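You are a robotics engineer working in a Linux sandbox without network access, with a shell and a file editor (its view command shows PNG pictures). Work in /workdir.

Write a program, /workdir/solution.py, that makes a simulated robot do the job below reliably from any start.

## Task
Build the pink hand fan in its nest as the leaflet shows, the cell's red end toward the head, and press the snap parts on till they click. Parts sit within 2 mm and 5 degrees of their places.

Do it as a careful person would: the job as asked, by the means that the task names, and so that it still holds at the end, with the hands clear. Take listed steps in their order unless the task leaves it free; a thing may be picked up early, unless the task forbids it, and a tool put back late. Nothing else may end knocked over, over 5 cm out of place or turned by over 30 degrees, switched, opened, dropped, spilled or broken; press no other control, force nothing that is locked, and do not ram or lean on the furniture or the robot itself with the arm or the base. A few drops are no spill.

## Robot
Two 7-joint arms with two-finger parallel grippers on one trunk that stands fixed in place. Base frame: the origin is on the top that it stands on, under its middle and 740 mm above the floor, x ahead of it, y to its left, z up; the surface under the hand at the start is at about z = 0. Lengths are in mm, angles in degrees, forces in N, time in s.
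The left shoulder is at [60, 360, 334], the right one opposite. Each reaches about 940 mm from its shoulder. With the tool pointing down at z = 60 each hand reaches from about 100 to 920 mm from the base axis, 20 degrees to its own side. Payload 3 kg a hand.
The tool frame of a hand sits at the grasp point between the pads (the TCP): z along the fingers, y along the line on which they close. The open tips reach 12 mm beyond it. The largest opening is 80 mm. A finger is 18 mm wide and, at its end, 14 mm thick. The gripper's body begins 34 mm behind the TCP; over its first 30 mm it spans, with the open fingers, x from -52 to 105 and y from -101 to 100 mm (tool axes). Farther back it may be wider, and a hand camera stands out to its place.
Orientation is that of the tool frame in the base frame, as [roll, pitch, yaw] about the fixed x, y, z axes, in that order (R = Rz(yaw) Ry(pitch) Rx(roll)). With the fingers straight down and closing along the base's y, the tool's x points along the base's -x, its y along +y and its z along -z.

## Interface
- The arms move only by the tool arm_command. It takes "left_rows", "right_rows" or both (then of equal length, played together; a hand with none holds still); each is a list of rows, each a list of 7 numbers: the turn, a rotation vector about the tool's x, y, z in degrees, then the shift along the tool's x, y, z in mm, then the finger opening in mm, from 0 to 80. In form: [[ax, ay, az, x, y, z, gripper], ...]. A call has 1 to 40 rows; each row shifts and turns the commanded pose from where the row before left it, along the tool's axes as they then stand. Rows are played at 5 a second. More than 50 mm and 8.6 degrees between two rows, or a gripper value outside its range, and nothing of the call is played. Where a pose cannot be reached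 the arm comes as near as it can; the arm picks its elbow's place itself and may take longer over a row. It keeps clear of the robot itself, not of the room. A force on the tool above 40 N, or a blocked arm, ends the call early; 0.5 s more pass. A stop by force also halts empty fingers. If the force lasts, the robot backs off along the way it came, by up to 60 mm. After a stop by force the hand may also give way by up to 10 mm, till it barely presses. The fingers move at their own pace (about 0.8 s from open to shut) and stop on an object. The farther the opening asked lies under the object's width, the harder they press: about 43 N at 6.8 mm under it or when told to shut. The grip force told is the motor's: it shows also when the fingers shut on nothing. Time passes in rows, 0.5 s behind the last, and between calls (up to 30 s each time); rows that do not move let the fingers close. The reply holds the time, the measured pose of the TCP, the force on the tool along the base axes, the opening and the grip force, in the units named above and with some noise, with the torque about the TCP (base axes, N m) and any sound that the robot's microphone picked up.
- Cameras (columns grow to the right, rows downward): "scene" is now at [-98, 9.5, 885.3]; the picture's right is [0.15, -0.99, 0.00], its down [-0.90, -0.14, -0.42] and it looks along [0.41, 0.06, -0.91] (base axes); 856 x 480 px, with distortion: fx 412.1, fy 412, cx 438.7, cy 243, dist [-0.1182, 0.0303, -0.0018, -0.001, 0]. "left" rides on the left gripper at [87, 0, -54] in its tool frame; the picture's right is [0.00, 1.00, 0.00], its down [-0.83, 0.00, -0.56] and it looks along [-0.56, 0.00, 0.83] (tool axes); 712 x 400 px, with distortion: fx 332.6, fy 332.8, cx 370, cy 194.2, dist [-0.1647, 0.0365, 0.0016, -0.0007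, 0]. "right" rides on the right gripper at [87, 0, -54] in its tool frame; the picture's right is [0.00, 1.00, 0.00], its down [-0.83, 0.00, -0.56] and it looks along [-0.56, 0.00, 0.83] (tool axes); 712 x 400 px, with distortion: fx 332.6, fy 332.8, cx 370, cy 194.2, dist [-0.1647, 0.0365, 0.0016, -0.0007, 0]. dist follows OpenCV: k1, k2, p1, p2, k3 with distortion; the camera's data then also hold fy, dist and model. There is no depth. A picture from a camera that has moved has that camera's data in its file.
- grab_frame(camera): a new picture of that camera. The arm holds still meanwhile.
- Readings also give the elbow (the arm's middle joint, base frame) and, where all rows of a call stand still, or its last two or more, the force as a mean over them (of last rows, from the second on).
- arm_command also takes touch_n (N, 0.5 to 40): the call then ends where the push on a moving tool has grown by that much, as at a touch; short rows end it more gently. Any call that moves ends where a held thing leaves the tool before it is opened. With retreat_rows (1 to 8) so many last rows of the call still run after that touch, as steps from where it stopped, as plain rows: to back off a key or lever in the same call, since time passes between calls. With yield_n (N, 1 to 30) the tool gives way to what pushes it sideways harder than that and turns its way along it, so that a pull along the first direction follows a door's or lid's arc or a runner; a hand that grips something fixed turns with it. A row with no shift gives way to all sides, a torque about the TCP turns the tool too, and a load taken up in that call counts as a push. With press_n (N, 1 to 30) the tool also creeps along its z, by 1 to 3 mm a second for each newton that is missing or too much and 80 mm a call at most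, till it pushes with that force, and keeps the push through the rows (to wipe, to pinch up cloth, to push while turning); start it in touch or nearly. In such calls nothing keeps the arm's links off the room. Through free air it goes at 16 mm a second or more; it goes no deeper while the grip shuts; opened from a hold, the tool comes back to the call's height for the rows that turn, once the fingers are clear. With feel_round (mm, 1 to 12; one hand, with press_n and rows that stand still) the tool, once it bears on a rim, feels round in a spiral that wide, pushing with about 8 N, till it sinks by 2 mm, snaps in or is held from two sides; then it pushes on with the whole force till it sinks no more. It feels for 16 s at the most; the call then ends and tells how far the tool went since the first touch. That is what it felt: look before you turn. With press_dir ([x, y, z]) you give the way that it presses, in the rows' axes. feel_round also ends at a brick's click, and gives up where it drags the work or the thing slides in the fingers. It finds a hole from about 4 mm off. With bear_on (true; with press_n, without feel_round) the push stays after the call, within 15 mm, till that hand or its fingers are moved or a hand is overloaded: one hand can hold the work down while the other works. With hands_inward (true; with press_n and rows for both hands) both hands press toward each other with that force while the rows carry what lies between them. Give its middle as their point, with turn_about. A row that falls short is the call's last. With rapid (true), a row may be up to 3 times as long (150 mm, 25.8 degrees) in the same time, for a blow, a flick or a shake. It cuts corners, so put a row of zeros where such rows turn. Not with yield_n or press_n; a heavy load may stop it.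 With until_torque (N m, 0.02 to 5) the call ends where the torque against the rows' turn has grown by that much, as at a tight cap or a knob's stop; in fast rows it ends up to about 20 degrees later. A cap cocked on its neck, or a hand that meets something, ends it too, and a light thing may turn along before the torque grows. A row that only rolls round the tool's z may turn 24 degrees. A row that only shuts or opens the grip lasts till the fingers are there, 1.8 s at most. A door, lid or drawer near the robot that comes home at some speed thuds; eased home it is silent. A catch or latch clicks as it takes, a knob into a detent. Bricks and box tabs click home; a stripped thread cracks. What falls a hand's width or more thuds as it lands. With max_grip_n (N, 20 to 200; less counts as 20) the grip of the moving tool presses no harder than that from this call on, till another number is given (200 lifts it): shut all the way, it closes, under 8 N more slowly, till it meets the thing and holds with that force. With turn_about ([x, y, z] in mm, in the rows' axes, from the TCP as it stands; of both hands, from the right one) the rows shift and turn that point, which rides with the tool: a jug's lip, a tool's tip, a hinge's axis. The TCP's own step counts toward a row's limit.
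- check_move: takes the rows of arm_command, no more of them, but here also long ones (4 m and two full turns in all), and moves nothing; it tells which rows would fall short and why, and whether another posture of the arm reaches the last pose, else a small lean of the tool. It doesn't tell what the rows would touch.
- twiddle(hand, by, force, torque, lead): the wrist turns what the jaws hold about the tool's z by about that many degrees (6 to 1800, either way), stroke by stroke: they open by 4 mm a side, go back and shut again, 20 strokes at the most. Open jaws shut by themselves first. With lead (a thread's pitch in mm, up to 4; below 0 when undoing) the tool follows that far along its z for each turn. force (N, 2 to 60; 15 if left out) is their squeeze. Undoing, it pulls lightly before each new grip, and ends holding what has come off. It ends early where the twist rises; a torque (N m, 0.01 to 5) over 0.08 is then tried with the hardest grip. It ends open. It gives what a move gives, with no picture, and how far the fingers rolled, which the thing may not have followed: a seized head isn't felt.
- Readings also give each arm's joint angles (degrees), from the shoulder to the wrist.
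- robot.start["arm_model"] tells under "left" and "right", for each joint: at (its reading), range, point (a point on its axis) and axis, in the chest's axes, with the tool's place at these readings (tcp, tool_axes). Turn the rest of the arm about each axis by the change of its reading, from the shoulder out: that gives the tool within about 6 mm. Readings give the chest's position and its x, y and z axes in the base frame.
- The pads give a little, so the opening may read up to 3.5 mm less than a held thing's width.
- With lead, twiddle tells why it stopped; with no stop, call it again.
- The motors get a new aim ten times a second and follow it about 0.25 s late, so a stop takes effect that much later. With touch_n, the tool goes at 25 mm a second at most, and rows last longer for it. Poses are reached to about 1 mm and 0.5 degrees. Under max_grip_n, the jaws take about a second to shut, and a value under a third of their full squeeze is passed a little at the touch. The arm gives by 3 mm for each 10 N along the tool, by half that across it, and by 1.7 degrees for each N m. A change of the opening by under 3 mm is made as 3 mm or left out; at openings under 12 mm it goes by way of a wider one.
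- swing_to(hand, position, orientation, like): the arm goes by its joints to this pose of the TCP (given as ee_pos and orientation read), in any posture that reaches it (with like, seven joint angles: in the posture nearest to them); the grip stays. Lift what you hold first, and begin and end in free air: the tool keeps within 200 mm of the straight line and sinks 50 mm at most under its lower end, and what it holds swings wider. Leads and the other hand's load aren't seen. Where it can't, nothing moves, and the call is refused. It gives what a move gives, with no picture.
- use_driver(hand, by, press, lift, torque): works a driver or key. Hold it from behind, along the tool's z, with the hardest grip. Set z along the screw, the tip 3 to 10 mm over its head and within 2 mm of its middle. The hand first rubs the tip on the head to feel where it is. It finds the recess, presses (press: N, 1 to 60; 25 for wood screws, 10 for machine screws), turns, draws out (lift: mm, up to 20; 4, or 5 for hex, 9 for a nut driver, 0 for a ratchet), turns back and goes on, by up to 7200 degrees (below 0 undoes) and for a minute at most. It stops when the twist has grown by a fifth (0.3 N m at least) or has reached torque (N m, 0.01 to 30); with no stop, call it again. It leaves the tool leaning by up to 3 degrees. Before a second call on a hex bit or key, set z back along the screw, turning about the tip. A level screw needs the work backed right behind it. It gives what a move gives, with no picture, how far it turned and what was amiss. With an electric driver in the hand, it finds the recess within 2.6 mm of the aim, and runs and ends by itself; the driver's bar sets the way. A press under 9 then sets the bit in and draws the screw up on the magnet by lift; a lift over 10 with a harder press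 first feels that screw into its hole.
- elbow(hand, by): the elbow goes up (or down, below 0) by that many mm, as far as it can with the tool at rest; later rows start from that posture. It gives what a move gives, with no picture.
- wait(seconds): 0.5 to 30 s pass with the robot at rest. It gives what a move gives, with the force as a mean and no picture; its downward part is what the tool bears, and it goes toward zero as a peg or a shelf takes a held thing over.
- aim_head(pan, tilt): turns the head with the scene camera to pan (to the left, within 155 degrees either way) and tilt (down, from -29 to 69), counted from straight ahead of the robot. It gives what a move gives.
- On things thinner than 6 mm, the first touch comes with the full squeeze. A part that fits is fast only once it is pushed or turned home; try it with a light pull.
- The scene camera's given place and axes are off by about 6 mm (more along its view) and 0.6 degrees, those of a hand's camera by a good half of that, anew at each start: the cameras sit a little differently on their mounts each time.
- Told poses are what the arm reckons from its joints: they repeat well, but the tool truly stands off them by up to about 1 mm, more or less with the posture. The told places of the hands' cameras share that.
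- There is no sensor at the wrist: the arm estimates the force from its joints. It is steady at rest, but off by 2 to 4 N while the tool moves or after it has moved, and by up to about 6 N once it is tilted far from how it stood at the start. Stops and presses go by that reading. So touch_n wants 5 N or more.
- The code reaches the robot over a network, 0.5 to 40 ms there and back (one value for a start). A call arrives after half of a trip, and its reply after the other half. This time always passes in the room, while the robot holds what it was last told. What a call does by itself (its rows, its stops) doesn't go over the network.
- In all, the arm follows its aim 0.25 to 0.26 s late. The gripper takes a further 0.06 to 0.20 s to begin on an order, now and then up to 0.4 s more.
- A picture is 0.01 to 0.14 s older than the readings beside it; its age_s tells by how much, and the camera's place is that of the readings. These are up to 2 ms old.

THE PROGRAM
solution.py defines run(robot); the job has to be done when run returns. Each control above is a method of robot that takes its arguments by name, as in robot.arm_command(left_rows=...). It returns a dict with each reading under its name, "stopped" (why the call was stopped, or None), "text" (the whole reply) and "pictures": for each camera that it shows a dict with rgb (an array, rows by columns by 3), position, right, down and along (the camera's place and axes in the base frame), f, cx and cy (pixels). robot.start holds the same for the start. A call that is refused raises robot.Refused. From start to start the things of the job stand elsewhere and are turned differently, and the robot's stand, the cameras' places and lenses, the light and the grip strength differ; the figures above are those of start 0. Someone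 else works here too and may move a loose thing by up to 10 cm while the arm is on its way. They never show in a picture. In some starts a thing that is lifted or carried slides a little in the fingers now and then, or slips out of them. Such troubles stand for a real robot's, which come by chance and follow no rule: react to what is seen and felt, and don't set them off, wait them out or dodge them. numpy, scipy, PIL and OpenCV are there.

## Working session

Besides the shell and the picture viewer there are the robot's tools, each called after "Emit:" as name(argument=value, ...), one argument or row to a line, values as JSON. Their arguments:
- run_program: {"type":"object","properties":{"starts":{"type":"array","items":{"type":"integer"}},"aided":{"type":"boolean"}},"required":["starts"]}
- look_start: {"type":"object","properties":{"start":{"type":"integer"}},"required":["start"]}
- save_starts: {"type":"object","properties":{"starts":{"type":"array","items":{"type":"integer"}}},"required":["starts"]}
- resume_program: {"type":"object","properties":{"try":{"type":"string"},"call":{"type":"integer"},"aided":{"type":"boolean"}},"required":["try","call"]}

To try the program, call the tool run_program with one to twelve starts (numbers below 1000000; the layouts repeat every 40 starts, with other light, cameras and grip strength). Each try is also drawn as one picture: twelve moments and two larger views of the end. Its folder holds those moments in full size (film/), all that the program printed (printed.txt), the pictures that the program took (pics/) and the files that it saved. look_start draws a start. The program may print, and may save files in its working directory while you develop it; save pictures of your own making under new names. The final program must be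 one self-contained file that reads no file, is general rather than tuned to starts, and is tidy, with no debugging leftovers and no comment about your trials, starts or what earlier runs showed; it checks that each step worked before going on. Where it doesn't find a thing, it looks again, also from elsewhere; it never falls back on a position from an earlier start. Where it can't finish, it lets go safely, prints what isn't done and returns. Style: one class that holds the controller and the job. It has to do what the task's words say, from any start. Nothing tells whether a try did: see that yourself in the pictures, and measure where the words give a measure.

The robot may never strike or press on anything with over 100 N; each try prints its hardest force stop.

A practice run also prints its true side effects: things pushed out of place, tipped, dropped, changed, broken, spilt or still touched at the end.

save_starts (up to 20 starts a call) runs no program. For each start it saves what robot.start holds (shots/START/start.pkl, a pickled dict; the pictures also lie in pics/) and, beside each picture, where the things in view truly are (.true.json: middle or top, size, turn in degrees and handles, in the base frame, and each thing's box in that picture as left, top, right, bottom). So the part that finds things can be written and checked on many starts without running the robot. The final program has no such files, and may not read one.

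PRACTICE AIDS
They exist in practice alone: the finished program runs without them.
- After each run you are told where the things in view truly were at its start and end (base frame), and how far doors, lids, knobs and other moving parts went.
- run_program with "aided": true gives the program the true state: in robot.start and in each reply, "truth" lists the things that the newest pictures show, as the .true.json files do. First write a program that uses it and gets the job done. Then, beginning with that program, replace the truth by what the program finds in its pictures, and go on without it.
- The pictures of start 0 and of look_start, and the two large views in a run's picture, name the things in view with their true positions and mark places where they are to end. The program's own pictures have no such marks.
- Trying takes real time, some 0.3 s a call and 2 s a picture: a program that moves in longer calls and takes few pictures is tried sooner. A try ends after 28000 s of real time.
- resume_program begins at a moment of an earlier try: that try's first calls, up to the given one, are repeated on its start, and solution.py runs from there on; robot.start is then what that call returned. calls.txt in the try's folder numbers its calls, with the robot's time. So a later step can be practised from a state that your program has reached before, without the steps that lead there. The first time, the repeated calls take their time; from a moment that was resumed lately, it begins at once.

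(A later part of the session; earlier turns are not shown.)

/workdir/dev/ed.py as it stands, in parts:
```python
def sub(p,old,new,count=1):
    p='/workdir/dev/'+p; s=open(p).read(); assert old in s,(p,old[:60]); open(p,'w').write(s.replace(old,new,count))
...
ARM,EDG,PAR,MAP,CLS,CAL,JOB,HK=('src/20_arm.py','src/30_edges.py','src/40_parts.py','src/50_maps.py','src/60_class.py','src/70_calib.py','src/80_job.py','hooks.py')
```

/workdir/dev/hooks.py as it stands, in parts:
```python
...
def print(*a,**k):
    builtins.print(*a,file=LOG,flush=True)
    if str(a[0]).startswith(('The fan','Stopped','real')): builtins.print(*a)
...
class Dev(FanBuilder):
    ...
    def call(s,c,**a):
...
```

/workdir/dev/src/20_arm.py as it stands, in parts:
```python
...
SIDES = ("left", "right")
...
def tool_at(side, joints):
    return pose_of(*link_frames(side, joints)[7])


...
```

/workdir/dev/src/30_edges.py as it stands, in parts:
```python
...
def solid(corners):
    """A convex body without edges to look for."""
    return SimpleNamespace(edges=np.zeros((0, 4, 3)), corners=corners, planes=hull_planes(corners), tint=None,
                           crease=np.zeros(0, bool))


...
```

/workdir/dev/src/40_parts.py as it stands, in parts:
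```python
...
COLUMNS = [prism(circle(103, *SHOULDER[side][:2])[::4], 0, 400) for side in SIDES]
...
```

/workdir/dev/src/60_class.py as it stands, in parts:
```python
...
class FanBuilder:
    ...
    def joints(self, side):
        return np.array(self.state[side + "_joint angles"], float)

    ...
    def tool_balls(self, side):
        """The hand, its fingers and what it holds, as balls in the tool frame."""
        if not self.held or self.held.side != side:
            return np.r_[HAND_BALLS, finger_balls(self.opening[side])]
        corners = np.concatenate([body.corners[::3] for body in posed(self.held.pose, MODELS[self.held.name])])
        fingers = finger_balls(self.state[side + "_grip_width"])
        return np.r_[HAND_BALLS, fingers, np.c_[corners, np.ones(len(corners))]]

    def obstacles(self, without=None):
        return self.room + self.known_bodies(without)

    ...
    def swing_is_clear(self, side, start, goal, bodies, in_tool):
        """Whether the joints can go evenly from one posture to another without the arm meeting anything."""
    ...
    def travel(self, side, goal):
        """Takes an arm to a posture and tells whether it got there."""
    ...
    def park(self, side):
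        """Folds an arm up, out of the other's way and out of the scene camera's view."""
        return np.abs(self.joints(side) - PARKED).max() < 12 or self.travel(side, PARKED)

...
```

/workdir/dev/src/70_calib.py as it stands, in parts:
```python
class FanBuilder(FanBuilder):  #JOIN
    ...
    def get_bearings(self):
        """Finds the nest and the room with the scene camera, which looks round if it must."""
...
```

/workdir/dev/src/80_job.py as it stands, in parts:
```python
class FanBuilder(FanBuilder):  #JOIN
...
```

```bash
cd /workdir/dev/src; cat 80_job*
```

```text
class FanBuilder(FanBuilder):  #JOIN
    # ------------------------------------------------------------ taking and setting down

    def seat_plan(self, side, name, in_hand):
        """The easiest way for an arm to hold a part over its seat: cost, posture and the part's yaw there."""
        bodies, in_tool, options = self.obstacles(name), np.r_[HAND_BALLS, finger_balls(PARTS[name].main.width)], []
        for yaw in PARTS[name].turns:
            goal = self.nest @ self.fan @ PARTS[name].seat @ shift(yaw=yaw) @ inv(in_hand)
            posture, cost = self.posture_for(side, [shift(z=HOVER) @ goal, goal], bodies, in_tool)
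            options.append((cost + 0.3 * abs(wrapped(yaw_of(goal @ DOWN) - yaw_of(self.nest))), posture, yaw))
        return min(options, key=lambda option: option[0])

    def plain_grips(self, name):
        """Grips square to a part, from which it can go straight to its seat."""
        main = PARTS[name].main
        for yaw in main.yaws:
            tool = self.places[name] @ shift(main.x, 0, main.tips, yaw) @ DOWN @ shift(z=-TIP)
            if clearance(placed(tool, HAND_BALLS[:, :3]), HAND_BALLS[:, 3], COLUMNS).min() > 2:
                yield SimpleNamespace(tool=tool, width=main.width, odd=0, plain=True, drawn=None)

    def leaning_grips(self, name):
        """Grips for a part in a tight spot. A steep one, or one with little of the part between the pads, only draws it out."""
        pose, part, asides = self.places[name], PARTS[name], np.arange(0, 9.1, 0.5)
        outward = min((pose[:3, 3] - SHOULDER[side] for side in SIDES), key=norm)
        heading = np.degrees(np.arctan2(outward[1], outward[0])) if part.round else yaw_of(pose)
        for way, pitch, roll in product(part.spare, (0, 12, -12, 22, -22, 28, -28, 33, -33, 42, 48), (0, 10, -10)):
            sines = np.abs(np.sin(np.radians([pitch, roll])))
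            tips, top = placed(pose, [(way.x, 0, way.tips), (way.x, 0, way.top)])
            tips[2] += sines @ (8, way.width / 2 + 20)
            for yaw in way.yaws:
                tool = shift(*tips, heading + yaw) @ DOWN @ turn(1, pitch) @ turn(0, roll) @ shift(z=-TIP)
                back = -np.sign(pitch) * unit(tool[:3, 0] * (1, 1, 0))
                centres = placed(tool, HAND_BALLS[:, :3]) + asides[:, None, None] * back
                allowed = asides[clearance(centres, HAND_BALLS[:, 3], COLUMNS).min(1) > 0.8]
                if not len(allowed):
                    continue
                tool = shift(*allowed[0] * back) @ tool
                depth = TIP - placed(inv(tool), top)[2] - sines[1] * way.width / 2
                odd = (3 * tilt_of(inv(pose) @ tool @ DOWN) + 2 * abs(roll) + abs(way.x - part.main.x) + 10 * allowed[0]
                       + 30 * max(0, 4.5 - depth) + 80 * (way.width != part.main.width))
                draws = pitch and pose[2, 3] < 2 and (depth < 2.5 or allowed[0] > 5 or pitch > 40)
                if depth > (0.5 if draws else 2.5):
                    drawn = shift(*20 * back + (0, 0, 0.5)) @ tool if draws else None
                    yield SimpleNamespace(tool=tool, width=way.width, odd=odd, plain=False, drawn=drawn)

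    def clear_grips(self, name, grips):
        """Those of some grips that keep clear of other things, each with the fingers' opening, easiest first."""
        point, clear = self.places[name][None, :3, 3], []
        others = [body for body in self.obstacles(name) if clearance(point, 300.0, [body])[0] < 0]
        for grip, slack in product(grips, (15, 9)):
            hand = np.r_[HAND_BALLS, finger_balls(grip.width + slack)]
            poses = [grip.tool, grip.tool @ shift(z=-20)] + [grip.drawn] * (grip.drawn is not None)
            path = np.array([placed(pose, hand[:, :3]) for pose in poses])
            gap = np.minimum(self.gaps(path, hand[:, 3], others), path[..., 2] - hand[:, 3] + 10 * (hand[:, 2] > -20))
            gap = (gap - 2 * (hand[:, 2] < -20)).min()
            if gap > 1:
                clear.append(SimpleNamespace(**vars(grip), opening=grip.width + slack, hover=grip.tool @ shift(z=-HOVER),
                                             hand=hand, cost=grip.odd + 10 * max(0, 8 - gap) + 2 * (15 - slack)))
        return sorted(clear, key=lambda grip: grip.cost)

    def is_barred(self, side, tool):
        """Whether a grip like this one has failed before."""
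        return any(side == other and norm(tool - bad) < 6 and tilt_of(inv(bad) @ tool) < 4
                   and abs(yaw_of(inv(bad) @ tool)) < 10 for other, bad in self.barred)

    def choose_grip(self, name, for_seat):
        """The best clear and reachable way to take a part, or None."""
        pose, part, onward, options = self.places[name], PARTS[name], {}, []
        upright = tilt_of(pose) < 3 and pose[2, 3] < 2
        for grips in (self.plain_grips(name), self.leaning_grips(name)):
            for grip in self.clear_grips(name, grips):
                least = min(onward.values(), default=0) if grip.plain else 400
                if options and grip.cost + least * for_seat > min(option.cost for option in options):
                    break
                for side in (side for side in self.nest_for if not self.is_barred(side, grip.tool)):
                    posture, effort = self.posture_for(side, [grip.hover, grip.tool], self.obstacles(), grip.hand)
                    if posture is None:
                        continue
                    option = SimpleNamespace(**vars(grip), side=side, posture=posture, part=pose)
                    if part.round and name not in TURNS:
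                        option.part = pose @ shift(yaw=yaw_of(inv(pose) @ grip.tool @ DOWN))
                    way = side, grip.plain, part.round or (inv(grip.tool) @ pose)[0, 0] > 0
                    if way not in onward:
                        direct = for_seat and grip.plain and upright
                        onward[way] = min(400, self.seat_plan(side, name, inv(grip.tool) @ option.part)[0]) if direct else 400
                    stretch = max(0, norm((grip.tool[:3, 3] - SHOULDER[side])[:2]) - 620)
                    option.direct = onward[way] < 400
                    option.cost += effort + 0.5 * stretch + onward[way] * for_seat
                    options.append(option)
            if options and min(option.cost for option in options) < 250 + 400 * for_seat:
                break
        return min(options, key=lambda option: option.cost, default=None)

    def look_down_on(self, name):
        """A view of a part from well above, with whichever hand gets there."""
        point = self.places[name][:3, 3]
        for distance in (200, 280):
            for side in sorted(self.nest_for, key=lambda side: abs(norm((point - SHOULDER[side])[:2]) - 450)):
                view = self.view_from(side, point, distance, range(0, 360, 45))
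                if view:
                    return view
        return None

    def hover_over(self, name, for_seat):
        """Finds a part, measures it from close by and returns the grip over which a hand then stands, or None."""
        measured, blocked = False, 0
        for _ in range(12):
            if name not in self.places and not self.search(name):
                return None
            grip = self.choose_grip(name, for_seat)
            if grip is None:
                blocked += 1
                view = self.look_down_on(name) if blocked < 4 else None
                if view is None:
                    return None
            else:
                way = inv(self.tool(grip.side)) @ grip.hover
                close = (norm(way[:3, 3]) < 15 and norm(turn_vector(way)) < 20
                         and np.abs(self.joints(grip.side) - grip.posture).max() < 30)
                self.set_fingers(grip.side, grip.opening)
                if measured and close and self.can_glide(grip.side, grip.tool):
                    grip.view = view
                    return grip
                if (measured and close) or not (self.take_turn(grip.side) and self.travel(grip.side, grip.posture)):
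                    self.barred.append((grip.side, grip.tool))
                    continue
                view = self.snap(grip.side)
            measured = self.examine(view, name)
        return None

    def note_loose(self):
        """Enters the part that leaves the hand as lying below it."""
        pose = self.tool(self.held.side) @ self.held.pose
        self.places[self.held.name] = shift(*pose[:2, 3], 0, yaw_of(pose))
        self.held = None

    def holds(self):
        """Whether the fingers still stand at the held part's width."""
        if self.held and abs(self.state[self.held.side + "_grip_width"] - self.held.width + 1) > 4:
            self.note_loose()
        return self.held is not None

    def take(self, name, grip):
        """Goes down on a part, grips and lifts it, and tells whether it is in the hand."""
        side = grip.side
        if all(self.glide(side, grip.tool @ shift(z=-rise), 5, touch_n=8) for rise in (32, 6)):
            self.glide(side, grip.tool, 2, touch_n=8)
        if norm(self.tool(side)[:3, 3] - grip.tool[:3, 3]) < 3:
            self.set_fingers(side, 0)
            in_hand = inv(self.tool(side)) @ grip.part
            in_hand[1, 3] -= placed(in_hand, placed(inv(grip.part) @ grip.tool, (0, 0, TIP)))[1]
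            self.held = SimpleNamespace(side=side, name=name, pose=in_hand, width=grip.width)
        if not self.holds():
            self.set_fingers(side, grip.opening)
            self.barred.append((side, grip.tool))
        elif grip.drawn is not None:
            self.glide(side, grip.drawn, 3, touch_n=8)
            self.note_loose()
            self.set_fingers(side, grip.opening)
        else:
            del self.places[name]
            if grip.direct:
                self.measure_grip(grip, self.snap(side))
        for goal in (self.tool(side) @ shift(z=-30), grip.hover):
            self.glide(side, goal, 10)
        return self.holds()

    def measure_grip(self, grip, view):
        """Measures how a part sits in the fingers, from the views of it before and after they shut."""
        held, tool = self.held, self.tool(grip.side)
        before, after, stood = inv(grip.view.pose) @ tool, inv(view.pose) @ tool, inv(tool) @ grip.part

        def poses_for(numbers):
            x, y, z, yaw, y_before, yaw_before = numbers
            return [before @ shift(x, y_before, z, yaw_before) @ stood, after @ shift(x, y, z, yaw) @ held.pose]

        turning = 0.6 if held.name in TURNS else 0.01
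        numbers, share, _ = fit_edges([grip.view, view], MODELS[held.name], poses_for,
                                      [1.5, 0.3, 0.8, turning, 0.5, turning], (8, 5, 3, 2.5))
        if share > 0.55:
            held.pose = shift(*numbers[:4]) @ held.pose
        held.view, held.gripped = view, held.pose

    def follow_slide(self, view):
        """Finds how the held part has slid between the pads since it was gripped; False if that can't be told."""
        held, camera = self.held, inv(self.mount[self.held.side])
        model, best, scores = posed(camera @ held.gripped, MODELS[held.name]), np.zeros(3), []
        for reach, step in ((0, 1), ((9, 12, 0), 0.6), ((1.5, 1.5, 6), 0.75), ((0.5, 0.5, 1), 0.25)):
            tries = best + list(product(*(np.arange(-far, far + 0.01, step) for far in np.broadcast_to(reach, 3))))
            slides = [shift(x, 0, z + TIP - 4) @ turn(1, pitch) @ shift(z=4 - TIP) for x, z, pitch in tries]
            merit = follow(held.view, view, model, camera @ slides @ inv(camera)) - np.abs(tries) @ (0.012, 0.004, 0.01)
            best, slide = tries[merit.argmax()], slides[merit.argmax()]
            scores.append(merit.max())
        slid = scores[-1] > scores[0] + 0.07
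        held.pose = slide @ held.gripped if slid else held.gripped
        return scores[-1] > 0.3 and not (slid and (abs(best[0]) > 4 or abs(best[2]) > 3))

    def lower(self, side, goal, overshoot, shy=np.eye(4)):
        """Lowers the hand toward a pose and a little beyond until it touches; returns how far above the pose it is."""
        self.glide(side, shy @ shift(z=35) @ goal)
        for pose, step in ((shy @ shift(z=21), 4), (shift(z=17), 2), (shift(z=11), 3), (shift(z=-overshoot), 1.5)):
            if not self.glide(side, pose @ goal, step, touch_n=7):
                break
        return self.tool(side)[2, 3] - goal[2, 3]

    def let_go(self, side, slack=9):
        """Opens the fingers a little and draws the hand up."""
        self.set_fingers(side, self.state[side + "_grip_width"] + slack)
        self.held = None
        self.glide(side, shift(z=HOVER) @ self.tool(side), 12)

    def put_aside(self):
        """Stands the held part on a free spot from which it is easily taken again; False if it is lost on the way."""
        side, name, bodies = self.held.side, self.held.name, self.obstacles() + COLUMNS
        spots = placed(self.nest, [(x, y, 0) for x in range(-300, 100, 25) for y in range(-400, 401, 25)])
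        reach = np.array([norm((spots - SHOULDER[arm])[:, :2], axis=1) for arm in self.nest_for])
        serves = [norm((placed(self.nest, (-60, 0, 0)) - SHOULDER[arm])[:2]) < 720 for arm in self.nest_for]
        awkward = np.maximum(np.abs(reach[serves] - 480) - 140, 0).min(0, initial=500)
        cramped = np.maximum(240 - cdist(spots[:, :2], [(0, 0), *(SHOULDER[arm][:2] for arm in SIDES)]).min(1), 0)
        cost = 0.2 * norm(spots - self.tool(side)[:3, 3], axis=1) + 2 * awkward + 2 * cramped
        main = PARTS[name].main
        grip = shift(main.x)
        outline = np.concatenate([body.corners[::2] for body in posed(inv(grip), MODELS[name])])
        around = np.r_[np.c_[outline, np.full(len(outline), 14)], HAND_BALLS @ DOWN + (0, 0, main.tips + TIP, 8),
                       finger_balls(main.width + 16) @ DOWN + (0, 0, main.tips + TIP, 14)]
        roomy = self.gaps(spots + (0, 0, 5), 35.0, bodies) > 0
        options = []
        for i in np.flatnonzero(roomy)[np.argsort(cost[roomy])]:
            if len(options) > 12 and cost[i] > min(option[0] for option in options):
                break
            for yaw in yaw_of(self.nest) + np.arange(0, 360, 45):
                pose = shift(*spots[i], yaw)
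                if self.gaps(placed(pose, around[:, :3]), around[:, 3], bodies).min() > 0:
                    goal = pose @ inv(grip) @ inv(self.held.pose)
                    posture, effort = self.posture_for(side, [shift(z=HOVER) @ goal, goal], bodies, self.tool_balls(side))
                    if posture is not None:
                        options.append((cost[i] + effort, posture, goal))
        for _, posture, goal in sorted(options, key=lambda option: option[0])[:8]:
            arrived = self.travel(side, posture)
            if not self.holds():
                return False
            if arrived and self.can_glide(side, goal):
                self.lower(side, goal, 8)
                kept = self.holds()
                if kept:
                    self.note_loose()
                self.let_go(side, 14)
                return kept
        raise RuntimeError(f"there is no room to set the {name} down")

    # ------------------------------------------------------------ fitting the parts

    def fit_fan(self, view):
        """The pose of the back shell, which has some play in the nest, or of its place there, as a hand's view shows it."""
        fan = [body for name in self.built for body in posed(PARTS[name].seat, MODELS[name])]
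        covers, nest = [solid(body.corners) for body in fan], self.nest_for[view.camera]
        fit = fit_pose([view], NEST + posed(self.fan, covers), nest, [1.2, 1.2, 0.6, 0.02, 0.02, 0.2], (8, 5, 3, 2.5))
        nest = fit.pose if fit.share > 0.6 and fit.count > 40 else nest
        if fan:
            shell = len(MODELS["back shell"])
            blocks = posed(shift(z=-PLATE), [solid(body.corners) for body in NEST])
            fit = fit_pose([view], blocks + fan[:shell] + covers[shell:], nest @ shift(z=PLATE),
                           [0.5, 0.8, 0.02, 0.01, 0.01, 0.4], (4, 2.5, 2.5))
            self.fan = inv(nest) @ fit.pose if fit.share > 0.6 else shift(z=PLATE)
        return nest @ self.fan

    def press(self, side, limit, lowest, rest):
        """Pushes down, harder by steps, until it clicks, the push reaches a limit or the tool sinks to a height."""
        for _ in range(16):
            self.call("arm_command", **{side + "_rows": [[0, 0, 0, 0, 0, 1.2, self.opening[side]]]})
            if self.clicked or self.force(side)[2] - rest > limit or self.tool(side)[2, 3] < lowest:
                break
        slack = max(0.0, self.force(side)[2] - rest) / 3.2
        self.call("arm_command", **{side + "_rows": [[0, 0, 0, 0, 0, -slack, self.opening[side]]]})

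    def seat(self, yaw, feel):
        """Measures the held part and its seat from above and lowers the one into the other.

        Returns the tool's pose for the seated part, or None with the hand raised again.
        """
        side, name, part = self.held.side, self.held.name, PARTS[self.held.name]
        above, view = self.tool(side), self.snap(side)
        if not self.holds() or not self.follow_slide(view):
            return None
        view.covers = view.covers + posed(inv(self.mount[side]) @ self.held.pose, MODELS[name])
        fan = self.fit_fan(view)
        goal = fan @ part.seat @ shift(yaw=yaw) @ inv(self.held.pose)
        if not self.can_glide(side, goal):
            return None
        height = self.lower(side, goal, 3, shift(*-part.shy * fan[:3, 0]))
        if feel and part.snaps + 2 < height < part.snaps + 10 and self.holds():
            self.call("arm_command", **{side + "_rows": [[0] * 7] * 3}, press_n=8, feel_round=3)
            height = self.tool(side)[2, 3] - goal[2, 3]
        if height < part.snaps + 2 and self.holds():
            return goal
        self.glide(side, shift(z=20) @ self.tool(side), 5)
        self.glide(side, above, 10)
        return None

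    def insert(self):
        """Brings the held part to its seat, presses it home and lets go of it. Tells whether that worked."""
        side, name, part = self.held.side, self.held.name, PARTS[self.held.name]
        _, posture, yaw = self.seat_plan(side, name, self.held.pose)
        if posture is None or not self.travel(side, posture):
            return False
        self.clicked, rest, goal = False, self.force(side)[2], None
        for feel in (False, False, True):
            if goal is None and self.holds():
                goal = self.seat(yaw, feel)
        if goal is None:
            return False
        seated = goal @ self.held.pose
        self.press(side, 28 if part.snaps else 15, goal[2, 3] - 1.5, rest)
        self.let_go(side)
        if part.snaps and not self.clicked:
            top = pose_of(placed(seated, (0, 0, part.thumb[0] + TIP)), goal[:3, :3])
            self.set_fingers(side, part.thumb[1])
            self.lower(side, top, 1)
            self.press(side, 33, top[2, 3] - 3, rest)
            proud = self.tool(side)[2, 3] - top[2, 3]
            self.glide(side, shift(z=HOVER) @ goal, 12)
            if not self.clicked and abs(proud) > 1:
                self.places[name] = shift(z=max(proud, 0)) @ seated
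                return False
        self.built.append(name)
        return True

    def move_aside(self, name, only_if_askew=False):
        """Moves a part to a free spot of the mat and tells whether it now lies there."""
        for _ in range(5):
            grip = self.hover_over(name, False)
            if grip is None:
                return False
            if only_if_askew and tilt_of(grip.part) < 3 and grip.part[2, 3] < 2:
                return True
            if self.take(name, grip) and self.put_aside():
                return True
        return False

    def boxed_in(self, name):
        """Whether the fan, once it is built up to a part, will keep the hands from that part."""
        built, self.built = self.built, list(PARTS)[:list(PARTS).index(name)]
        places, self.places = self.places, {name: self.places[name]}
        grip = self.choose_grip(name, False)
        self.built, self.places = built, places
        return grip is None or not grip.plain or grip.cost > 250

    def clear_the_way(self):
        """Moves the parts aside that lie on the nest, on or against other things, or too near the fan to come."""
        for name, part in PARTS.items():
            if name not in self.places:
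                continue
            corners = np.concatenate([body.corners for body in posed(self.places[name], MODELS[name])]) * (1, 1, 0)
            gap = clearance(corners, 0.0, posed(self.nest @ shift(z=-5), NEST[:1])).min()
            if gap < 39 and name != "back shell" and self.boxed_in(name):
                self.move_aside(name)
            elif part.rides or gap < -4:
                self.move_aside(name, only_if_askew=True)

    def install(self, name):
        """Takes a part and fits it, over again where something goes amiss."""
        moved = {name, "cell rest"}
        for _ in range(9):
            grip = self.hover_over(name, True)
            if grip is None:
                apart = {other: norm((pose - self.places.get(name, np.inf))[:2, 3]) for other, pose in self.places.items()}
                neighbour = min(set(apart) - moved, key=apart.get, default=None)
                if neighbour is None or apart[neighbour] > 150:
                    raise RuntimeError(f"the {name} was not found or can't be reached")
                moved.add(neighbour)
                self.move_aside(neighbour)
            elif self.take(name, grip) and grip.direct and self.insert():
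                return
            if self.holds():
                self.put_aside()
        raise RuntimeError(f"the {name} would not go into its place")

    def build(self):
        """Does the whole job, and says what is left where it can't."""
        try:
            self.get_bearings()
            for side in SIDES:
                self.calibrate(side)
            self.survey()
            self.clear_the_way()
            for name in PARTS:
                self.install(name)
            print("The fan is built.")
        except (RuntimeError, self.robot.Refused) as trouble:
            print(f"Stopped: {trouble}. Not fitted: {', '.join(name for name in PARTS if name not in self.built)}.")
        if self.holds():
            self.set_down()
        for side in SIDES:
            self.park(side)

    def set_down(self):
        """Lets go of the held part on a free spot or, failing that, on whatever lies below the hand."""
        try:
            self.put_aside()
        except (RuntimeError, self.robot.Refused):
            side = self.held.side
            self.glide(side, shift(z=-150) @ self.tool(side), 4, touch_n=7)
            self.let_go(side)


def run(robot):
    FanBuilder(robot).build()
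```

```bash
cd /workdir/dev; cat hooks.py build.py ed.py tl replay.py lib.py tools.py t_plan.py
```

```text
import pickle,time,traceback
np.set_printoptions(suppress=True,linewidth=200,precision=2)
def six(T): return np.r_[T[:3,3],turn_vector(T)]
TN={'fan back shell':'back shell','small fan motor':'motor','motor clamp ring':'clamp ring','six-bladed rotor':'rotor','front guard':'front guard','guard badge':'badge','rechargeable cell':'cell','switch board':'switch board','handle shell':'handle shell','push button':'push button','hand fan leaflet':'leaflet','cell rest':'cell rest'}
import builtins
LOG=open('log.txt','w')
def print(*a,**k):
    builtins.print(*a,file=LOG,flush=True)
    if str(a[0]).startswith(('The fan','Stopped','real')): builtins.print(*a)
FOLLOW=[]; follow0=follow
def follow(*a):
    r=follow0(*a); FOLLOW.append(r.max()); return r
class Dev(FanBuilder):
    def __init__(s,robot):
        super().__init__(robot); s.shots=[]; s.truth={}; s.note(robot.start); s.tag=''; s.n=0; s.pressing=False; s.log=None
    def note(s,r):
        for t in r.get('truth') or []: s.truth[TN.get(t['name'],t['name'])]=t
    def call(s,c,**a):
        try: r=super().call(c,**a)
        except s.robot.Refused as e:
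            print('  REFUSED',c,a.get('hand'),np.round(a.get('position',0)),np.round(a.get('like',0)),str(e)[:60]); raise
        s.note(r); s.n+=1
        if c=='swing_to' and (r['stopped'] or np.abs(s.joints(a['hand'])-a['like']).max()>8): print('  swing',a['hand'],np.round(a['position']),np.round(a['like']),np.round(s.joints(a['hand'])-a['like']),r['stopped'])
        if s.pressing and c=='arm_command': side=[k for k in SIDES if k+'_rows' in a][0]; s.plog.append('%.1f/%.0f'%((s.tool(side)-s.goal)[2,3],s.force(side)[2]))
        if r.get('heard') and not s.pressing: print('  HEARD',r['heard'],s.n)
        if r.get('stopped') and 'as much as was asked' not in r['stopped']: print('  STOP',s.n,c,r['stopped'][:200])
        if 'feel_round' in a: print('  FEEL',r['stopped'])
        return r
    def snap(s,cam):
        v=super().snap(cam); d=dict(vars(v)); d['rgb']=np.clip(v.rgb,0,255).astype('u1'); d['tag']=s.tag; d['mount']=s.mount[cam]
        if cam in SIDES: d['tool']=s.tool(cam); d['w']=s.state[cam+'_grip_width']
        d.update(truth=dict(s.truth),nest=s.nest,fan=s.fan,built=list(s.built),places=dict(s.places),held=s.held and {k:v for k,v in vars(s.held).items() if k!='view'},time=s.state['time']); s.shots.append(d); return v
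    def route(s,side,goal,refused):
        t=time.process_time(); p=super().route(side,goal,refused); t=time.process_time()-t
        if p is None or len(p)>2 or t>1: print('  route',side,np.round(tool_at(side,goal)[:3,3]),None if p is None else len(p),len(refused),round(t,1))
        return p
    def calibrate(s,side):
        s.tag='nest'; super().calibrate(side); print('calib',side,six(s.mount[side]),six(s.nest_for[side])[[0,1,5]] if side in s.nest_for else None,s.gains[side],s.state['time'])
    def survey(s):
        s.tag='scene'; super().survey(); print('survey',s.n,' '.join(f'{n.split()[-1]}({p[0,3]:.0f},{p[1,3]:.0f})' for n,p in s.places.items()))
    def search(s,n):
        print(' search',n); r=super().search(n); print(' search ->',r); return r
    def install(s,n): print('=====',n,s.n,s.state['time']); super().install(n)
    def hover_over(s,n,f):
        s.tag='hover '+n; return super().hover_over(n,f)
    def choose_grip(s,n,f):
        t=time.process_time(); g=super().choose_grip(n,f)
        print(' grip',n,None if g is None else (g.side,round(g.cost),'direct' if g.direct else 'aside',g.opening,round(yaw_of(g.tool@DOWN)),round(tilt_of(g.tool@DOWN)),'drawn' if g.drawn is not None else '',np.round(g.posture).astype(int).tolist()),round(time.process_time()-t,1)); return g
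    def fit_part(s,v,n,g):
        f=super().fit_part(v,n,g); print(' fit',n,six(f.pose)[:3],round(yaw_of(f.pose)),'tilt',round(tilt_of(f.pose)),round(f.share,2),f.count); return f
    def take(s,n,g):
        r=super().take(n,g); print(' take',r,s.n,s.state[g.side+'_grip_width'],s.state[g.side+'_finger_force']); return r
    def measure_grip(s,g,v):
        s.shots[-1]['tag']='gripped '+s.held.name; was=s.held.pose; super().measure_grip(g,v); print(' gripped',six(s.held.pose@inv(was))[[0,1,2,5]],s.rel())
    def rel(s):
        t=s.truth.get(s.held.name)
        return t and ('TRUE',placed(inv(s.tool(s.held.side)),t['centre']).round(1).tolist(),t['tilt'],round(wrapped(t['yaw']+90-yaw_of(s.tool(s.held.side)@DOWN),180)))
    def glide(s,side,goal,step=20.0,**o):
        r=super().glide(side,goal,step,**o)
        if s.log is not None: s.log.append((s.tool(side)-goal)[:3,3].round(1).tolist())
        return r
    def follow_slide(s,v):
        r=super().follow_slide(v); print(' slide',r,six(s.held.pose@inv(s.held.gripped))[[0,2,4]],np.round(FOLLOW[-4:],2),s.rel()); return r
    def fit_fan(s,v):
        p=super().fit_fan(v); print(' fan',six(inv(s.nest_for[v.camera])@p@inv(s.fan))[[0,1,2,5]],six(s.fan)[[0,1,5]]); return p
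    def lower(s,side,goal,*o):
        s.log=[]; h=super().lower(side,goal,*o); s.goal=goal; print(' lower',round(h,1),s.log[-3:],s.force(side),s.n); s.log=None; return h
    def press(s,side,limit,lowest,rest):
        n=s.n; s.plog=[]; s.pressing=True; super().press(side,limit,lowest,rest); s.pressing=False; print(' press',s.clicked,' '.join(s.plog),(s.tool(side)-s.goal)[:2,3])
    def insert(s):
        s.tag='over '+s.held.name; n=s.held.name; r=super().insert()
        t=s.truth.get(n); print(' insert',r,t and (t['centre'],t['foot_top_z'],t['yaw'],t['tilt'])); return r
    def move_aside(s,n,**k): print('--- move aside',n,k); return super().move_aside(n,**k)
    def put_aside(s):
        n=s.held.name; s.tag='aside '+n; r=super().put_aside(); print(' aside',n,r,six(s.places[n])[[0,1,5]] if n in s.places else None); return r
def run(robot):
    x=Dev(robot); t=time.time()
    try: x.build()
    finally: pickle.dump(x.shots,open('shots.pkl','wb')); print('real',round(time.time()-t),'cpu',round(time.process_time()))
import glob,sys,re
src=''.join(open(f).read() for f in sorted(glob.glob('/workdir/dev/src/*.py')))
src=re.sub(r'class FanBuilder\(FanBuilder\):  #JOIN\n','',src)
for extra in sys.argv[1:]: src+='\n\n'+open('/workdir/dev/'+extra).read()
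open('/workdir/solution.py','w').write(src)
compile(src,'solution.py','exec'); print(len(src.splitlines()),'lines')
def sub(p,old,new,count=1):
    p='/workdir/dev/'+p; s=open(p).read(); assert old in s,(p,old[:60]); open(p,'w').write(s.replace(old,new,count))
def cut(p,a,b,new):
    p='/workdir/dev/'+p; s=open(p).read(); i=s.index(a); j=s.index(b,i) if b else len(s); open(p,'w').write(s[:i]+new+s[j:])
ARM,EDG,PAR,MAP,CLS,CAL,JOB,HK=('src/20_arm.py','src/30_edges.py','src/40_parts.py','src/50_maps.py','src/60_class.py','src/70_calib.py','src/80_job.py','hooks.py')
#!/bin/bash
# tl RUN START PATTERN [N]: log from the first line matching PATTERN
awk -v p="$3" 'f||$0~p{f=1;print}' /workdir/runs/$1_start$2/log.txt | cut -c1-${5:-170} | head -${4:-40}
from t_map import *
def replay(run,i):
    """The builder as it stood at shot i."""
    S=load(run); s=int(run.split('start')[1])%40; d=pickle.load(open(f'/workdir/shots/{s}/start.pkl','rb')); b=FanBuilder(SimpleNamespace(start=d))
    i%=len(S); v=S[i]
    for side in SIDES: b.state[side+'_joint angles']=PARKED; b.nest_for[side]=v.nest
    if hasattr(v,'flat'):
        b.room=v.room; b.leaflet=v.leaflet; b.nest_for=v.nest_for; b.flat=np.unpackbits(v.flat)[:np.prod(MAP_SHAPE)].reshape(MAP_SHAPE)>0; b.nest=v.nest; b.places=dict(v.places); b.built=list(v.built); b.fan=v.fan
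        unknown=cv2.morphologyEx((~b.flat).astype(np.uint8),cv2.MORPH_OPEN,np.ones((5,5))); b.clutter=CELL*cv2.distanceTransform(1-unknown,cv2.DIST_L2,5)
        return b,S
    for k,u in enumerate(S[:i+1]):
        if u.tag=='nest' or u.held: continue
        w=S[min(k+1,i)]; b.nest=w.nest; b.places=dict(w.places); b.built=list(w.built); b.fan=w.fan
        if u.camera=='scene': b.find_room(u); b.flat=footprints()
        b.carve(u)
    b.places=dict(v.places); b.built=list(v.built); b.fan=v.fan
    return b,S
def around(b,p,r=200,sc=1.5):
    im=draw(b,p[0]-r,p[0]+r,p[1]-r,p[1]+r,sc); g=np.indices(im.shape[:2]).transpose(1,2,0)/sc
    row,col=map_cells(np.dstack([p[0]+r-g[...,0],p[1]+r-g[...,1]])); im[b.clutter[row,col]==0]//=2; return im
def why(b,name,n=8):
    G=list(b.plain_grips(name))+list(b.leaning_grips(name)); print(len(G),'grips')
    for g in sorted(G,key=lambda g:g.odd)[:n]:
        hand=np.r_[HAND_BALLS,finger_balls(g.width+9)]; P=placed(g.tool,hand[:,:3]); gap=b.gaps(P,hand[:,3],b.obstacles(name)); t=P[:,2]-hand[:,3]+10*(hand[:,2]>-20)
        print(round(g.odd),g.width,g.tool[:3,3],g.tool[:3,2],round(gap.min(),1),hand[gap.argmin()],round(t.min(),1),[round(min(999,b.posture_for(side,[g.tool@shift(z=-HOVER),g.tool],b.obstacles(),hand)[1])) for side in SIDES])
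import glob,pickle,json,sys,time
for _f in sorted(glob.glob('/workdir/dev/src/*.py')): exec(compile(open(_f).read(),_f,'exec'))
exec(open('/workdir/dev/tools.py').read())
from truth import *
np.set_printoptions(suppress=True,linewidth=200,precision=2)
def show(im,gain=1.0): return np.clip(im[...,::-1]*gain,0,255).astype('u1').copy()
def overlay(view,model,pose,size=400,reach=2.5,gain=1.0,pad=12):
    pc=inv(view.pose)@pose; point,pix,nrm,w=find_edges(view,model,pc,reach); q=project(view,placed(pc,point))
    if not len(q): return np.zeros((size,size,3),'u1')
    c=(q.max(0)+q.min(0))/2; r=(q.max(0)-q.min(0)).max()/2+pad; sc=size/(2*r)
    M=np.array([[-sc,0,size/2+sc*c[0]],[0,-sc,size/2+sc*c[1]]])
    im=cv2.warpAffine(show(view.rgb,gain),M,(size,size),flags=cv2.INTER_CUBIC)
    f=lambda u:tuple(int(round(v)) for v in M@[u[0],u[1],1])
    for a,b,k in zip(q,pix,w):
        if k>0: cv2.line(im,f(a),f(b),(0,0,255),1)
        cv2.circle(im,f(a),1,(255,255,0) if k>.3 else (255,0,255),-1)
    return im
def sheet(ims,n,path='/workdir/pics/a.png'):
    ims=list(ims)+[0*ims[0]]*(-len(ims)%n); cv2.imwrite(path,np.vstack([np.hstack(ims[i:i+n]) for i in range(0,len(ims),n)]))
def six(T): return np.r_[T[:3,3],turn_vector(T)]
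def startview(s,cam='scene',gain=1.3):
    d=pickle.load(open(f'/workdir/shots/{s}/start.pkl','rb')); p=d['pictures'][cam]
    R=Rotation.from_matrix(np.array([p['right'],p['down'],p['along']]).T).as_matrix()
    v=SimpleNamespace(camera=cam,pose=pose_of(p['position'],R),rgb=p['rgb'].astype('f4')*gain,focal=np.array([p['f'],p['fy']]),centre=np.array([p['cx'],p['cy']]),dist=p['dist'],covers=[],busy=False)
    if cam!='scene': v.covers=posed(inv(v.pose)@pose_of(d[cam+'_ee_pos'],Rotation.from_euler('xyz',d[cam+'_orientation'],degrees=True).as_matrix()),finger_bodies(80))
    return v
def upright(im): return np.ascontiguousarray(im[::-1,::-1])
NM={'back shell':'back','motor':'motor','clamp ring':'ring','rotor':'rotor','front guard':'guard','badge':'badge','cell':'cell','switch board':'board','handle shell':'handle','push button':'button','cell rest':'rest'}
CX={'back shell':-60,'switch board':-4}
def load(run):
    S=pickle.load(open(glob.glob(f'/workdir/runs/{run}*/shots.pkl')[0],'rb'))
    return [SimpleNamespace(**{'busy':False,**s,'rgb':s['rgb'].astype('f4')}) for s in S]
def load_rigid(run):
    S=load(run)
    for side in SIDES:
        V=[v for v in S if v.camera==side]
        if len(V)<3: continue
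        off=np.mean([(v.pose@inv(v.mount))[:3,3]-placed(v.tool,(86.6,0,-53.6)) for v in V],0)*(1,1,0)
        M=[inv(v.tool)@shift(*-off)@v.pose@inv(v.mount) for v in V]
        m=pose_of(np.mean([k[:3,3] for k in M],0),Rotation.from_matrix([k[:3,:3] for k in M]).mean().as_matrix())
        for v in V:
            v.pose=v.tool@m@v.mount; v.off=off; v.covers=posed(inv(v.pose)@v.tool,finger_bodies(v.w))
    return S
import sys; sys.path.insert(0,'/workdir/dev')
from lib import *
N=pickle.load(open('/workdir/dev/nests.pkl','rb'))
def mock(s):
    d=pickle.load(open(f'/workdir/shots/{s}/start.pkl','rb')); b=FanBuilder(SimpleNamespace(start=d)); T=truth(s)
    n,plate=N[s]; b.gains['scene']=200/plate; v=b.view_of('scene',d['pictures']['scene'])
    b.nest=shift(*n[:2,3],0,yaw_of(n)); b.find_room(v)
    for side in SIDES:
        b.state[side+'_joint angles']=PARKED
        if norm((placed(b.nest,(-60,0,0))-SHOULDER[side])[:2])<780 or ALL: b.nest_for[side]=b.nest
    for k,t in T.items():
        if 'unfinished' in k: b.room=b.room+[prism(oblong(-73,73,-26,26),0,68,pose=shift(*t['centre'][:2],0,t['yaw']+90))]
    for k in NM:
        if NM[k] in T:
            t=T[NM[k]]; b.places[k]=shift(*t['centre'][:2],(t['centre'][2]-9 if k=='cell' else t['foot_top_z'][0]) if k in('cell','switch board') and t['foot_top_z'][0]>=3 else 0,t['yaw']+90)@shift(-CX.get(k,0))
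    return b
ALL=False
if __name__=='__main__':
  for s in map(int,sys.argv[1:]):
    b=mock(s); o=[]; t=time.time()
    for k in ['cell','switch board']:
        if k in b.places and b.places[k][2,3]>2:
            g=b.choose_grip(k,False); o.append(f'[{NM[k]} up:'+('NONE' if g is None else f'{g.side[0]}{g.cost:.0f}')+']'); del b.places[k]
    for k in PARTS:
        if k in b.places:
            g=b.choose_grip(k,True); del b.places[k]
            if g is None: o.append(NM[k]+':NONE')
            elif not g.direct or g.cost>250 : o.append(f'{NM[k]}:{g.side[0]}{"" if g.direct else "A"}{g.cost:.0f},t{tilt_of(g.tool@DOWN):.0f}{"D" if g.drawn is not None else ""}'+(',ends' if g.width==65 else ''))
        b.built.append(k)
    print(s,''.join(x[0] for x in b.nest_for),' '.join(o),round(time.time()-t),flush=True)
```

```bash
cd /workdir; grep -h -B0 "REFUSED" runs/01[5-8]*/log.txt | cut -c1-200 | head -60; echo; for s in 6 7 21; do echo $s; grep -n -E "REFUSED|route|swing" runs/018_start$s/log.txt | cut -c1-170 | head -30; done; ls runs/018_start6; head -c 1500 runs/018_start6/calls.txt
```

```text
  REFUSED swing_to left [  58. -225.   66.] [ 82.  31.   2. 131. -33.  -7.  -1.] it found no way there; nothing moved
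--
  REFUSED swing_to left [  58. -225.   66.] [ 82.  31.   2. 131. -33.  -7.  -1.] it found no way there; nothing moved
  REFUSED swing_to left [  58. -225.   66.] [ 82.  31.   2. 131. -33.  -7.  -1.] it found no way there; nothing moved
--
  REFUSED swing_to left [  58. -217.   66.] [ 74.  31.  10. 132. -31.  -3.  13.] it found no way there; nothing moved
  REFUSED swing_to left [  58. -217.   66.] [ 74.  31.  10. 132. -31.  -3.  13.] it found no way there; nothing moved
  REFUSED swing_to left [  58. -217.   66.] [ 74.  31.  10. 132. -31.  -3.  13.] it found no way there; nothing moved
--
  REFUSED swing_to left [  55. -214.   65.] [ 80.  29.   7. 129. -36.   8.   1.] it found no way there; nothing moved
--
  REFUSED swing_to left [  56. -214.   66.] [ 75.  30.   9. 132. -33.  -4.  15.] it found no way there; nothing moved
  REFUSED swing_to left [  56. -214.   66.] [ 75.  30.   9. 132. -33.  -4.  15.] it found no way there; nothing moved
  REFUSED swing_to left [  56. -214.   66.] [ 75.  30.   9. 132. -33.  -4.  15.] it found no way there; nothing moved
--
  REFUSED swing_to left [438. 455.  65.] [-13.  11.  -1. 157.   1.  12. -15.] it found no way there; nothing moved
--
  REFUSED swing_to right [ 396. -114.   93.] [ 27.   9.  15. 154.  59.   8. -15.] it found no way there; nothing moved
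  REFUSED swing_to right [ 379. -209.  125.] [  2.  -4.  37. 162. 102.   3. -15.] it found no way there; nothing moved
--
  REFUSED swing_to right [ 388. -168.  100.] [ 25.   3.   0. 160. -54.  13.  65.] it found no way there; nothing moved
  REFUSED swing_to right [ 388. -168.  140.] [ 39.  -6. -11. 162. -40.  19.  53.] it found no way there; nothing moved
  REFUSED swing_to right [415. -72. 151.] [ 45.   3.  -6. 146.   1.  31.  39.] it found no way there; nothing moved
--
  REFUSED swing_to left [  55. -207.   61.] [ 88.  30.  -4. 132. -42.  -5.  39.] it found no way there; nothing moved
  REFUSED swing_to left [  55. -207.   61.] [ 88.  30.  -4. 132. -42.  -5.  39.] it found no way there; nothing moved
  REFUSED swing_to left [  55. -207.   61.] [ 88.  30.  -4. 132. -42.  -5.  39.] it found no way there; nothing moved
--
  REFUSED swing_to left [  67. -205.   57.] [ 70.  35.  10. 136. -29. -22.  -1.] it found no way there; nothing moved
  REFUSED swing_to left [  67. -205.   57.] [ 70.  35.  10. 136. -29. -22.  -1.] it found no way there; nothing moved
  REFUSED swing_to left [  67. -205.   57.] [ 70.  35.  10. 136. -29. -22.  -1.] it found no way there; nothing moved
--
  REFUSED swing_to left [  67. -205.   59.] [ 68.  33.  14. 135. -29. -13.  -1.] it found no way there; nothing moved
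  REFUSED swing_to left [  67. -205.   59.] [ 68.  33.  14. 135. -29. -13.  -1.] it found no way there; nothing moved
  REFUSED swing_to left [  67. -205.   59.] [ 68.  33.  14. 135. -29. -13.  -1.] it found no way there; nothing moved
--
  REFUSED swing_to left [414. 430.  66.] [-10.   8.  -0. 162.   1.  10. -57.] it found no way there; nothing moved
  REFUSED swing_to left [387. 423.  66.] [-16.   8.  18. 164.  67.  -0. -75.] it found no way there; nothing moved
--
  REFUSED swing_to left [412. 456.  65.] [-15.   8.  -1. 161.  -1.  11. -59.] it found no way there; nothing moved
--
  REFUSED swing_to left [272. 558. 162.] [  8.  -5. -51. 149.  -4.  71.   5.] it found no way there; nothing moved
--
  REFUSED swing_to left [ 111. -216.   60.] [ 84.  34.  -4. 136. -16. -23.   9.] it found no way there; nothing moved
  REFUSED swing_to left [ 111. -216.   60.] [ 84.  34.  -4. 136. -16. -23.   9.] it found no way there; nothing moved
  REFUSED swing_to left [ 111. -216.   60.] [ 84.  34.  -4. 136. -16. -23.   9.] it found no way there; nothing moved
--
  REFUSED swing_to left [348.  30.  73.] [ 49.  14.  -0. 149.  -1.  18.  49.] it found no way there; nothing moved
  REFUSED swing_to left [350. 101.  71.] [ 42.  11.  -9. 156. -67.   5.  79.] it found no way there; nothing moved
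  REFUSED swing_to left [350. 101. 111.] [ 51.   1. -15. 161. -44.   9.  59.] it found no way there; nothing moved
  REFUSED swing_to left [348.  30. 113.] [ 48.   7.   0. 149.  -1.  24.  49.] it found no way there; nothing moved
--
  REFUSED swing_to left [420. 347. 240.] [  0. -25.   2. 160.   1.  46.  43.] it found no way there; nothing moved
  REFUSED swing_to left [420. 347. 240.] [  0. -25.   2. 160.   1.  46.   5.] it found no way there; nothing moved
--
  REFUSED swing_to right [ 435. -469.   69.] [ -35.   11.   17.  162.   -2.   -3. -107.] it found no way there; nothing moved
  REFUSED swing_to right [ 435. -469.   69.] [ -35.   11.   17.  162.   -2.   -3. -107.] it found no way there; nothing moved
  REFUSED swing_to right [ 435. -469.   69.] [ -35.   11.   17.  162.   -2.   -3. -107.] it found no way there; nothing moved
  REFUSED swing_to right [ 436. -444.   69.] [ -28.   11.   14.  163.   -2.   -3. -103.] it found no way there; nothing moved
--

6
2:  swing right [318. -69. 142.] [  44.   -5.    5.  158.    0.   27. -109.] [-8. -0.  8. -0.  2. -0. -1.] None
3:  swing right [296. -67. 105.] [  56.    1.   -5.  161.    0.   19. -129.] [-18.   0.  18.  -0.  -1.  -0.   0.] None
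47:  route right [ 323. -398.   70.] 3 0 0.7
52:  route right [363. -70. 101.] 3 0 1.2
71:  route right [ 533. -383.   64.] 3 0 0.9
76:  route right [364. -70. 112.] 3 0 0.8
85:  route right [ 314. -469.  194.] None 0 0.7
88:  route right [ 207. -453.   64.] 3 0 0.9
92:  route right [ 347. -360.  670.] 3 0 0.6
94:  route right [ 314. -469.  194.] None 0 0.7
95:  swing left [ 233. -138.  234.] [ 68.   4.   3. 130.  -0.  47. -19.] [-10.   0.  10.   0.  -1.  -0.   1.] None
101:  REFUSED swing_to right [ 435. -469.   69.] [ -35.   11.   17.  162.   -2.   -3. -107.] it found no way there; nothing moved
102:  REFUSED swing_to right [ 435. -469.   69.] [ -35.   11.   17.  162.   -2.   -3. -107.] it found no way there; nothing moved
103:  REFUSED swing_to right [ 435. -469.   69.] [ -35.   11.   17.  162.   -2.   -3. -107.] it found no way there; nothing moved
104:  REFUSED swing_to right [ 436. -444.   69.] [ -28.   11.   14.  163.   -2.   -3. -103.] it found no way there; nothing moved
105:  swing right [ 375. -463.  161.] [ -33.   -4.   -5.  156. -129.  -18.  -19.] [ 8.  0. -8. -0. -1.  0.  1.] None
106:  REFUSED swing_to right [ 436. -444.   69.] [ -28.   11.   14.  163.   -2.   -3. -103.] it found no way there; nothing moved
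107:  swing right [ 405. -454.  155.] [ -32.   -2.   -4.  158. -110.  -14.  -25.] [ 11.   0. -10.  -1.  -4.   0.   4.] None
108:  REFUSED swing_to right [ 436. -444.   69.] [ -28.   11.   14.  163.   -2.   -3. -103.] it found no way there; nothing moved
109:  REFUSED swing_to right [ 436. -419.   69.] [-21.  10.  10. 164.  -2.  -4. -99.] it found no way there; nothing moved
110:  REFUSED swing_to right [ 523. -597.  150.] [-23.  12.  -4. 133.   1.  35. -99.] it found no way there; nothing moved
111:  REFUSED swing_to right [ 461. -691.  150.] [-36.  12.  -4. 133.   1.  35. -99.] it found no way there; nothing moved
112:  REFUSED swing_to right [ 523. -597.  150.] [-23.  12.  -4. 133.   1.  35. -21.] it found no way there; nothing moved
113:  REFUSED swing_to right [ 563. -491.  150.] [-11.  12.  -4. 133.   1.  35. -21.] it found no way there; nothing moved
114:  REFUSED swing_to right [ 461. -691.  150.] [-36.  12.  -4. 133.   1.  35. -21.] it found no way there; nothing moved
115:  REFUSED swing_to right [ 436. -369.   69.] [ -3.  10.   2. 165.  -1.  -5. -91.] it found no way there; nothing moved
116:  REFUSED swing_to right [ 540. -561.  150.] [-19.  12.  -4. 133.   1.  35. -91.] it found no way there; nothing moved
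117:  REFUSED swing_to right [ 461. -691.  150.] [-36.  12.  -4. 133.   1.  35. -91.] it found no way there; nothing moved
118:  REFUSED swing_to right [ 540. -561.  150.] [-19.  12.  -4. 133.   1.  35. -21.] it found no way there; nothing moved
119:  REFUSED swing_to right [ 461. -691.  150.] [-36.  12.  -4. 133.   1.  35. -21.] it found no way there; nothing moved
7
19:  route left [ 265. -378.   65.] None 0 0.9
92:  REFUSED swing_to right [ 388. -167.  101.] [ 25.   2.   1. 160. -56.  14.  47.] it found no way there; nothing moved
93:  REFUSED swing_to right [ 388. -167.  141.] [ 30.  -7.  -1. 163. -40.  19.  33.] it found no way there; nothing moved
21
7:  swing left [312. 415.  69.] [  5.   4. -16. 162.  -2.  42.  -3.] [-10.  -0.  10.   0.  -1.   0.   1.] None
13:  REFUSED swing_to left [412. 456.  65.] [-15.   8.  -1. 161.  -1.  11. -59.] it found no way there; nothing moved
57:  route right [567.  46.  71.] 3 0 0.3
62:  route right [414. 331. 101.] 3 0 0.3
95:  route left [171. 525.  62.] 3 0 1.3
101:  route left [376. 568.  66.] None 0 0.8
102:  route left [350. 643.  66.] None 0 0.8
103:  route left [375. 593.  66.] 3 0 0.8
104:  REFUSED swing_to left [272. 558. 162.] [  8.  -5. -51. 149.  -4.  71.   5.] it found no way there; nothing moved
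calls.txt
film
film.png
log.txt
pics
printed.txt
shots.pkl
solution.py
1 5.4 s swing_to
2 7.2 s swing_to
3 8.2 s wait
4 8.3 s grab_frame
5 12.2 s swing_to
6 13.2 s wait
7 13.3 s grab_frame
8 14.6 s swing_to
9 15.7 s wait
10 15.7 s grab_frame
11 20.6 s swing_to
12 21.6 s wait
13 21.6 s grab_frame
14 23.5 s swing_to
15 24.5 s wait
16 24.6 s grab_frame
17 27.2 s swing_to
18 28.3 s wait
19 28.3 s grab_frame
20 30.1 s swing_to
21 33.6 s swing_to
22 36.8 s swing_to
23 37.8 s wait
24 37.8 s grab_frame
25 40.6 s swing_to
26 41.7 s wait
27 41.7 s grab_frame
28 48.8 s swing_to
29 49.8 s wait
30 49.8 s grab_frame
31 54.8 s swing_to
32 55.9 s wait
33 55.9 s grab_frame
34 59.2 s swing_to
35 60.2 s wait
36 60.2 s grab_frame
37 62.5 s swing_to
38 63.8 s swing_to
39 64.8 s wait
40 64.9 s grab_frame
41 69.5 s swing_to
42 69.5 s grab_frame
43 79.3 s arm_command
44 81.2 s swing_to
45 83.9 s swing_to
46 84.9 s wait
47 84.9 s grab_frame
48 86.6 s arm_command
49 88.3 s swing_to
50 89.4 s wait
51 89.4 s grab_frame
52 91.1 s arm_command
53 91.1 s check_move
54 92.4 s arm_command
55 94.6 s swing_to
56 97.4 s swing_to
57 100.1 s swing_to
58 101.2 s swing_to
59 102.2 s wait
60 102.3 s grab_frame
61 104.5 s arm_command
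62 104.5 s check_move
63 105.9 s arm_command
64 107.6 s arm_command
65 109.1 s arm_command
66 110.5 s arm_command
67 111.6 s wait
68 111.6 s grab_frame
69 113.0 s arm_command
70 113.9 s arm_command
71 115.2 s swing_to
72 116.7 s swing_to
73 117.7 s wait
74 117.7 s grab_frame
75 119.7 s check_move
76 120.5 s arm_command
77 121.8 s arm_command
78 122.8 s arm_c
```

```bash
cd /workdir/dev; python - <<'E'
from ed import *
sub(HK,"print('  REFUSED',c,a.get('hand'),np.round(a.get('position',0)),np.round(a.get('like',0)),str(e)[:60]); raise",
 "print('  REFUSED',c,a.get('hand'),np.round(a.get('position',0)),np.round(s.joints(a['hand'])).astype(int).tolist() if 'hand' in a else '',np.round(a.get('like',0)).astype(int).tolist(),str(e)[:30]); raise")
sub(HK,"time=s.state['time']); s.shots","time=s.state['time'],flat=np.packbits(s.flat),room=[solid(b.corners) for b in s.room],leaflet=s.leaflet,nest_for=dict(s.nest_for),joints={k:s.joints(k) for k in SIDES}); s.shots")
E
cat > x6.py <<'E'
def run(robot):
    x=Dev(robot); x.get_bearings()
    for side in SIDES: x.park(side)
    def go(side,q):
        if not x.swing_is_clear(side,x.joints(side),q,x.obstacles()+COLUMNS,x.tool_balls(side)): return 'unclear'
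        pose=tool_at(side,q); ang=Rotation.from_matrix(pose[:3,:3]).as_euler('xyz',degrees=True)
        try: r=FanBuilder.call(x,'swing_to',hand=side,position=pose[:3,3].tolist(),orientation=ang.tolist(),like=q.tolist())
        except robot.Refused as e: return 'refused'
        if r['stopped']: raise RuntimeError(r['stopped'])
        return 'ok'
    for side in SIDES:
        for q1,q2,q3 in ((0,-35,0),(-40,-15,40),(40,-15,-40)):
            for q5 in range(-150,151,20):
                base=np.array([q1,q2,q3,120,q5,35,0.])
                r=go(side,base)
                if r!='ok' and not x.travel(side,base): print(side,q3,q5,'base',r); continue
                out=[]
                for q4 in range(171,125,-3):
                    q=base.copy(); q[3]=q4; r=go(side,q)
                    if r=='unclear': out.append('u')
                    if r=='ok': print(side,q3,q5,''.join(out),q4,np.round(x.joints(side)-q).astype(int).tolist()); break
                go(side,base)
        x.park(side)
E
python build.py hooks.py x6.py
```

```text
1575 lines
```

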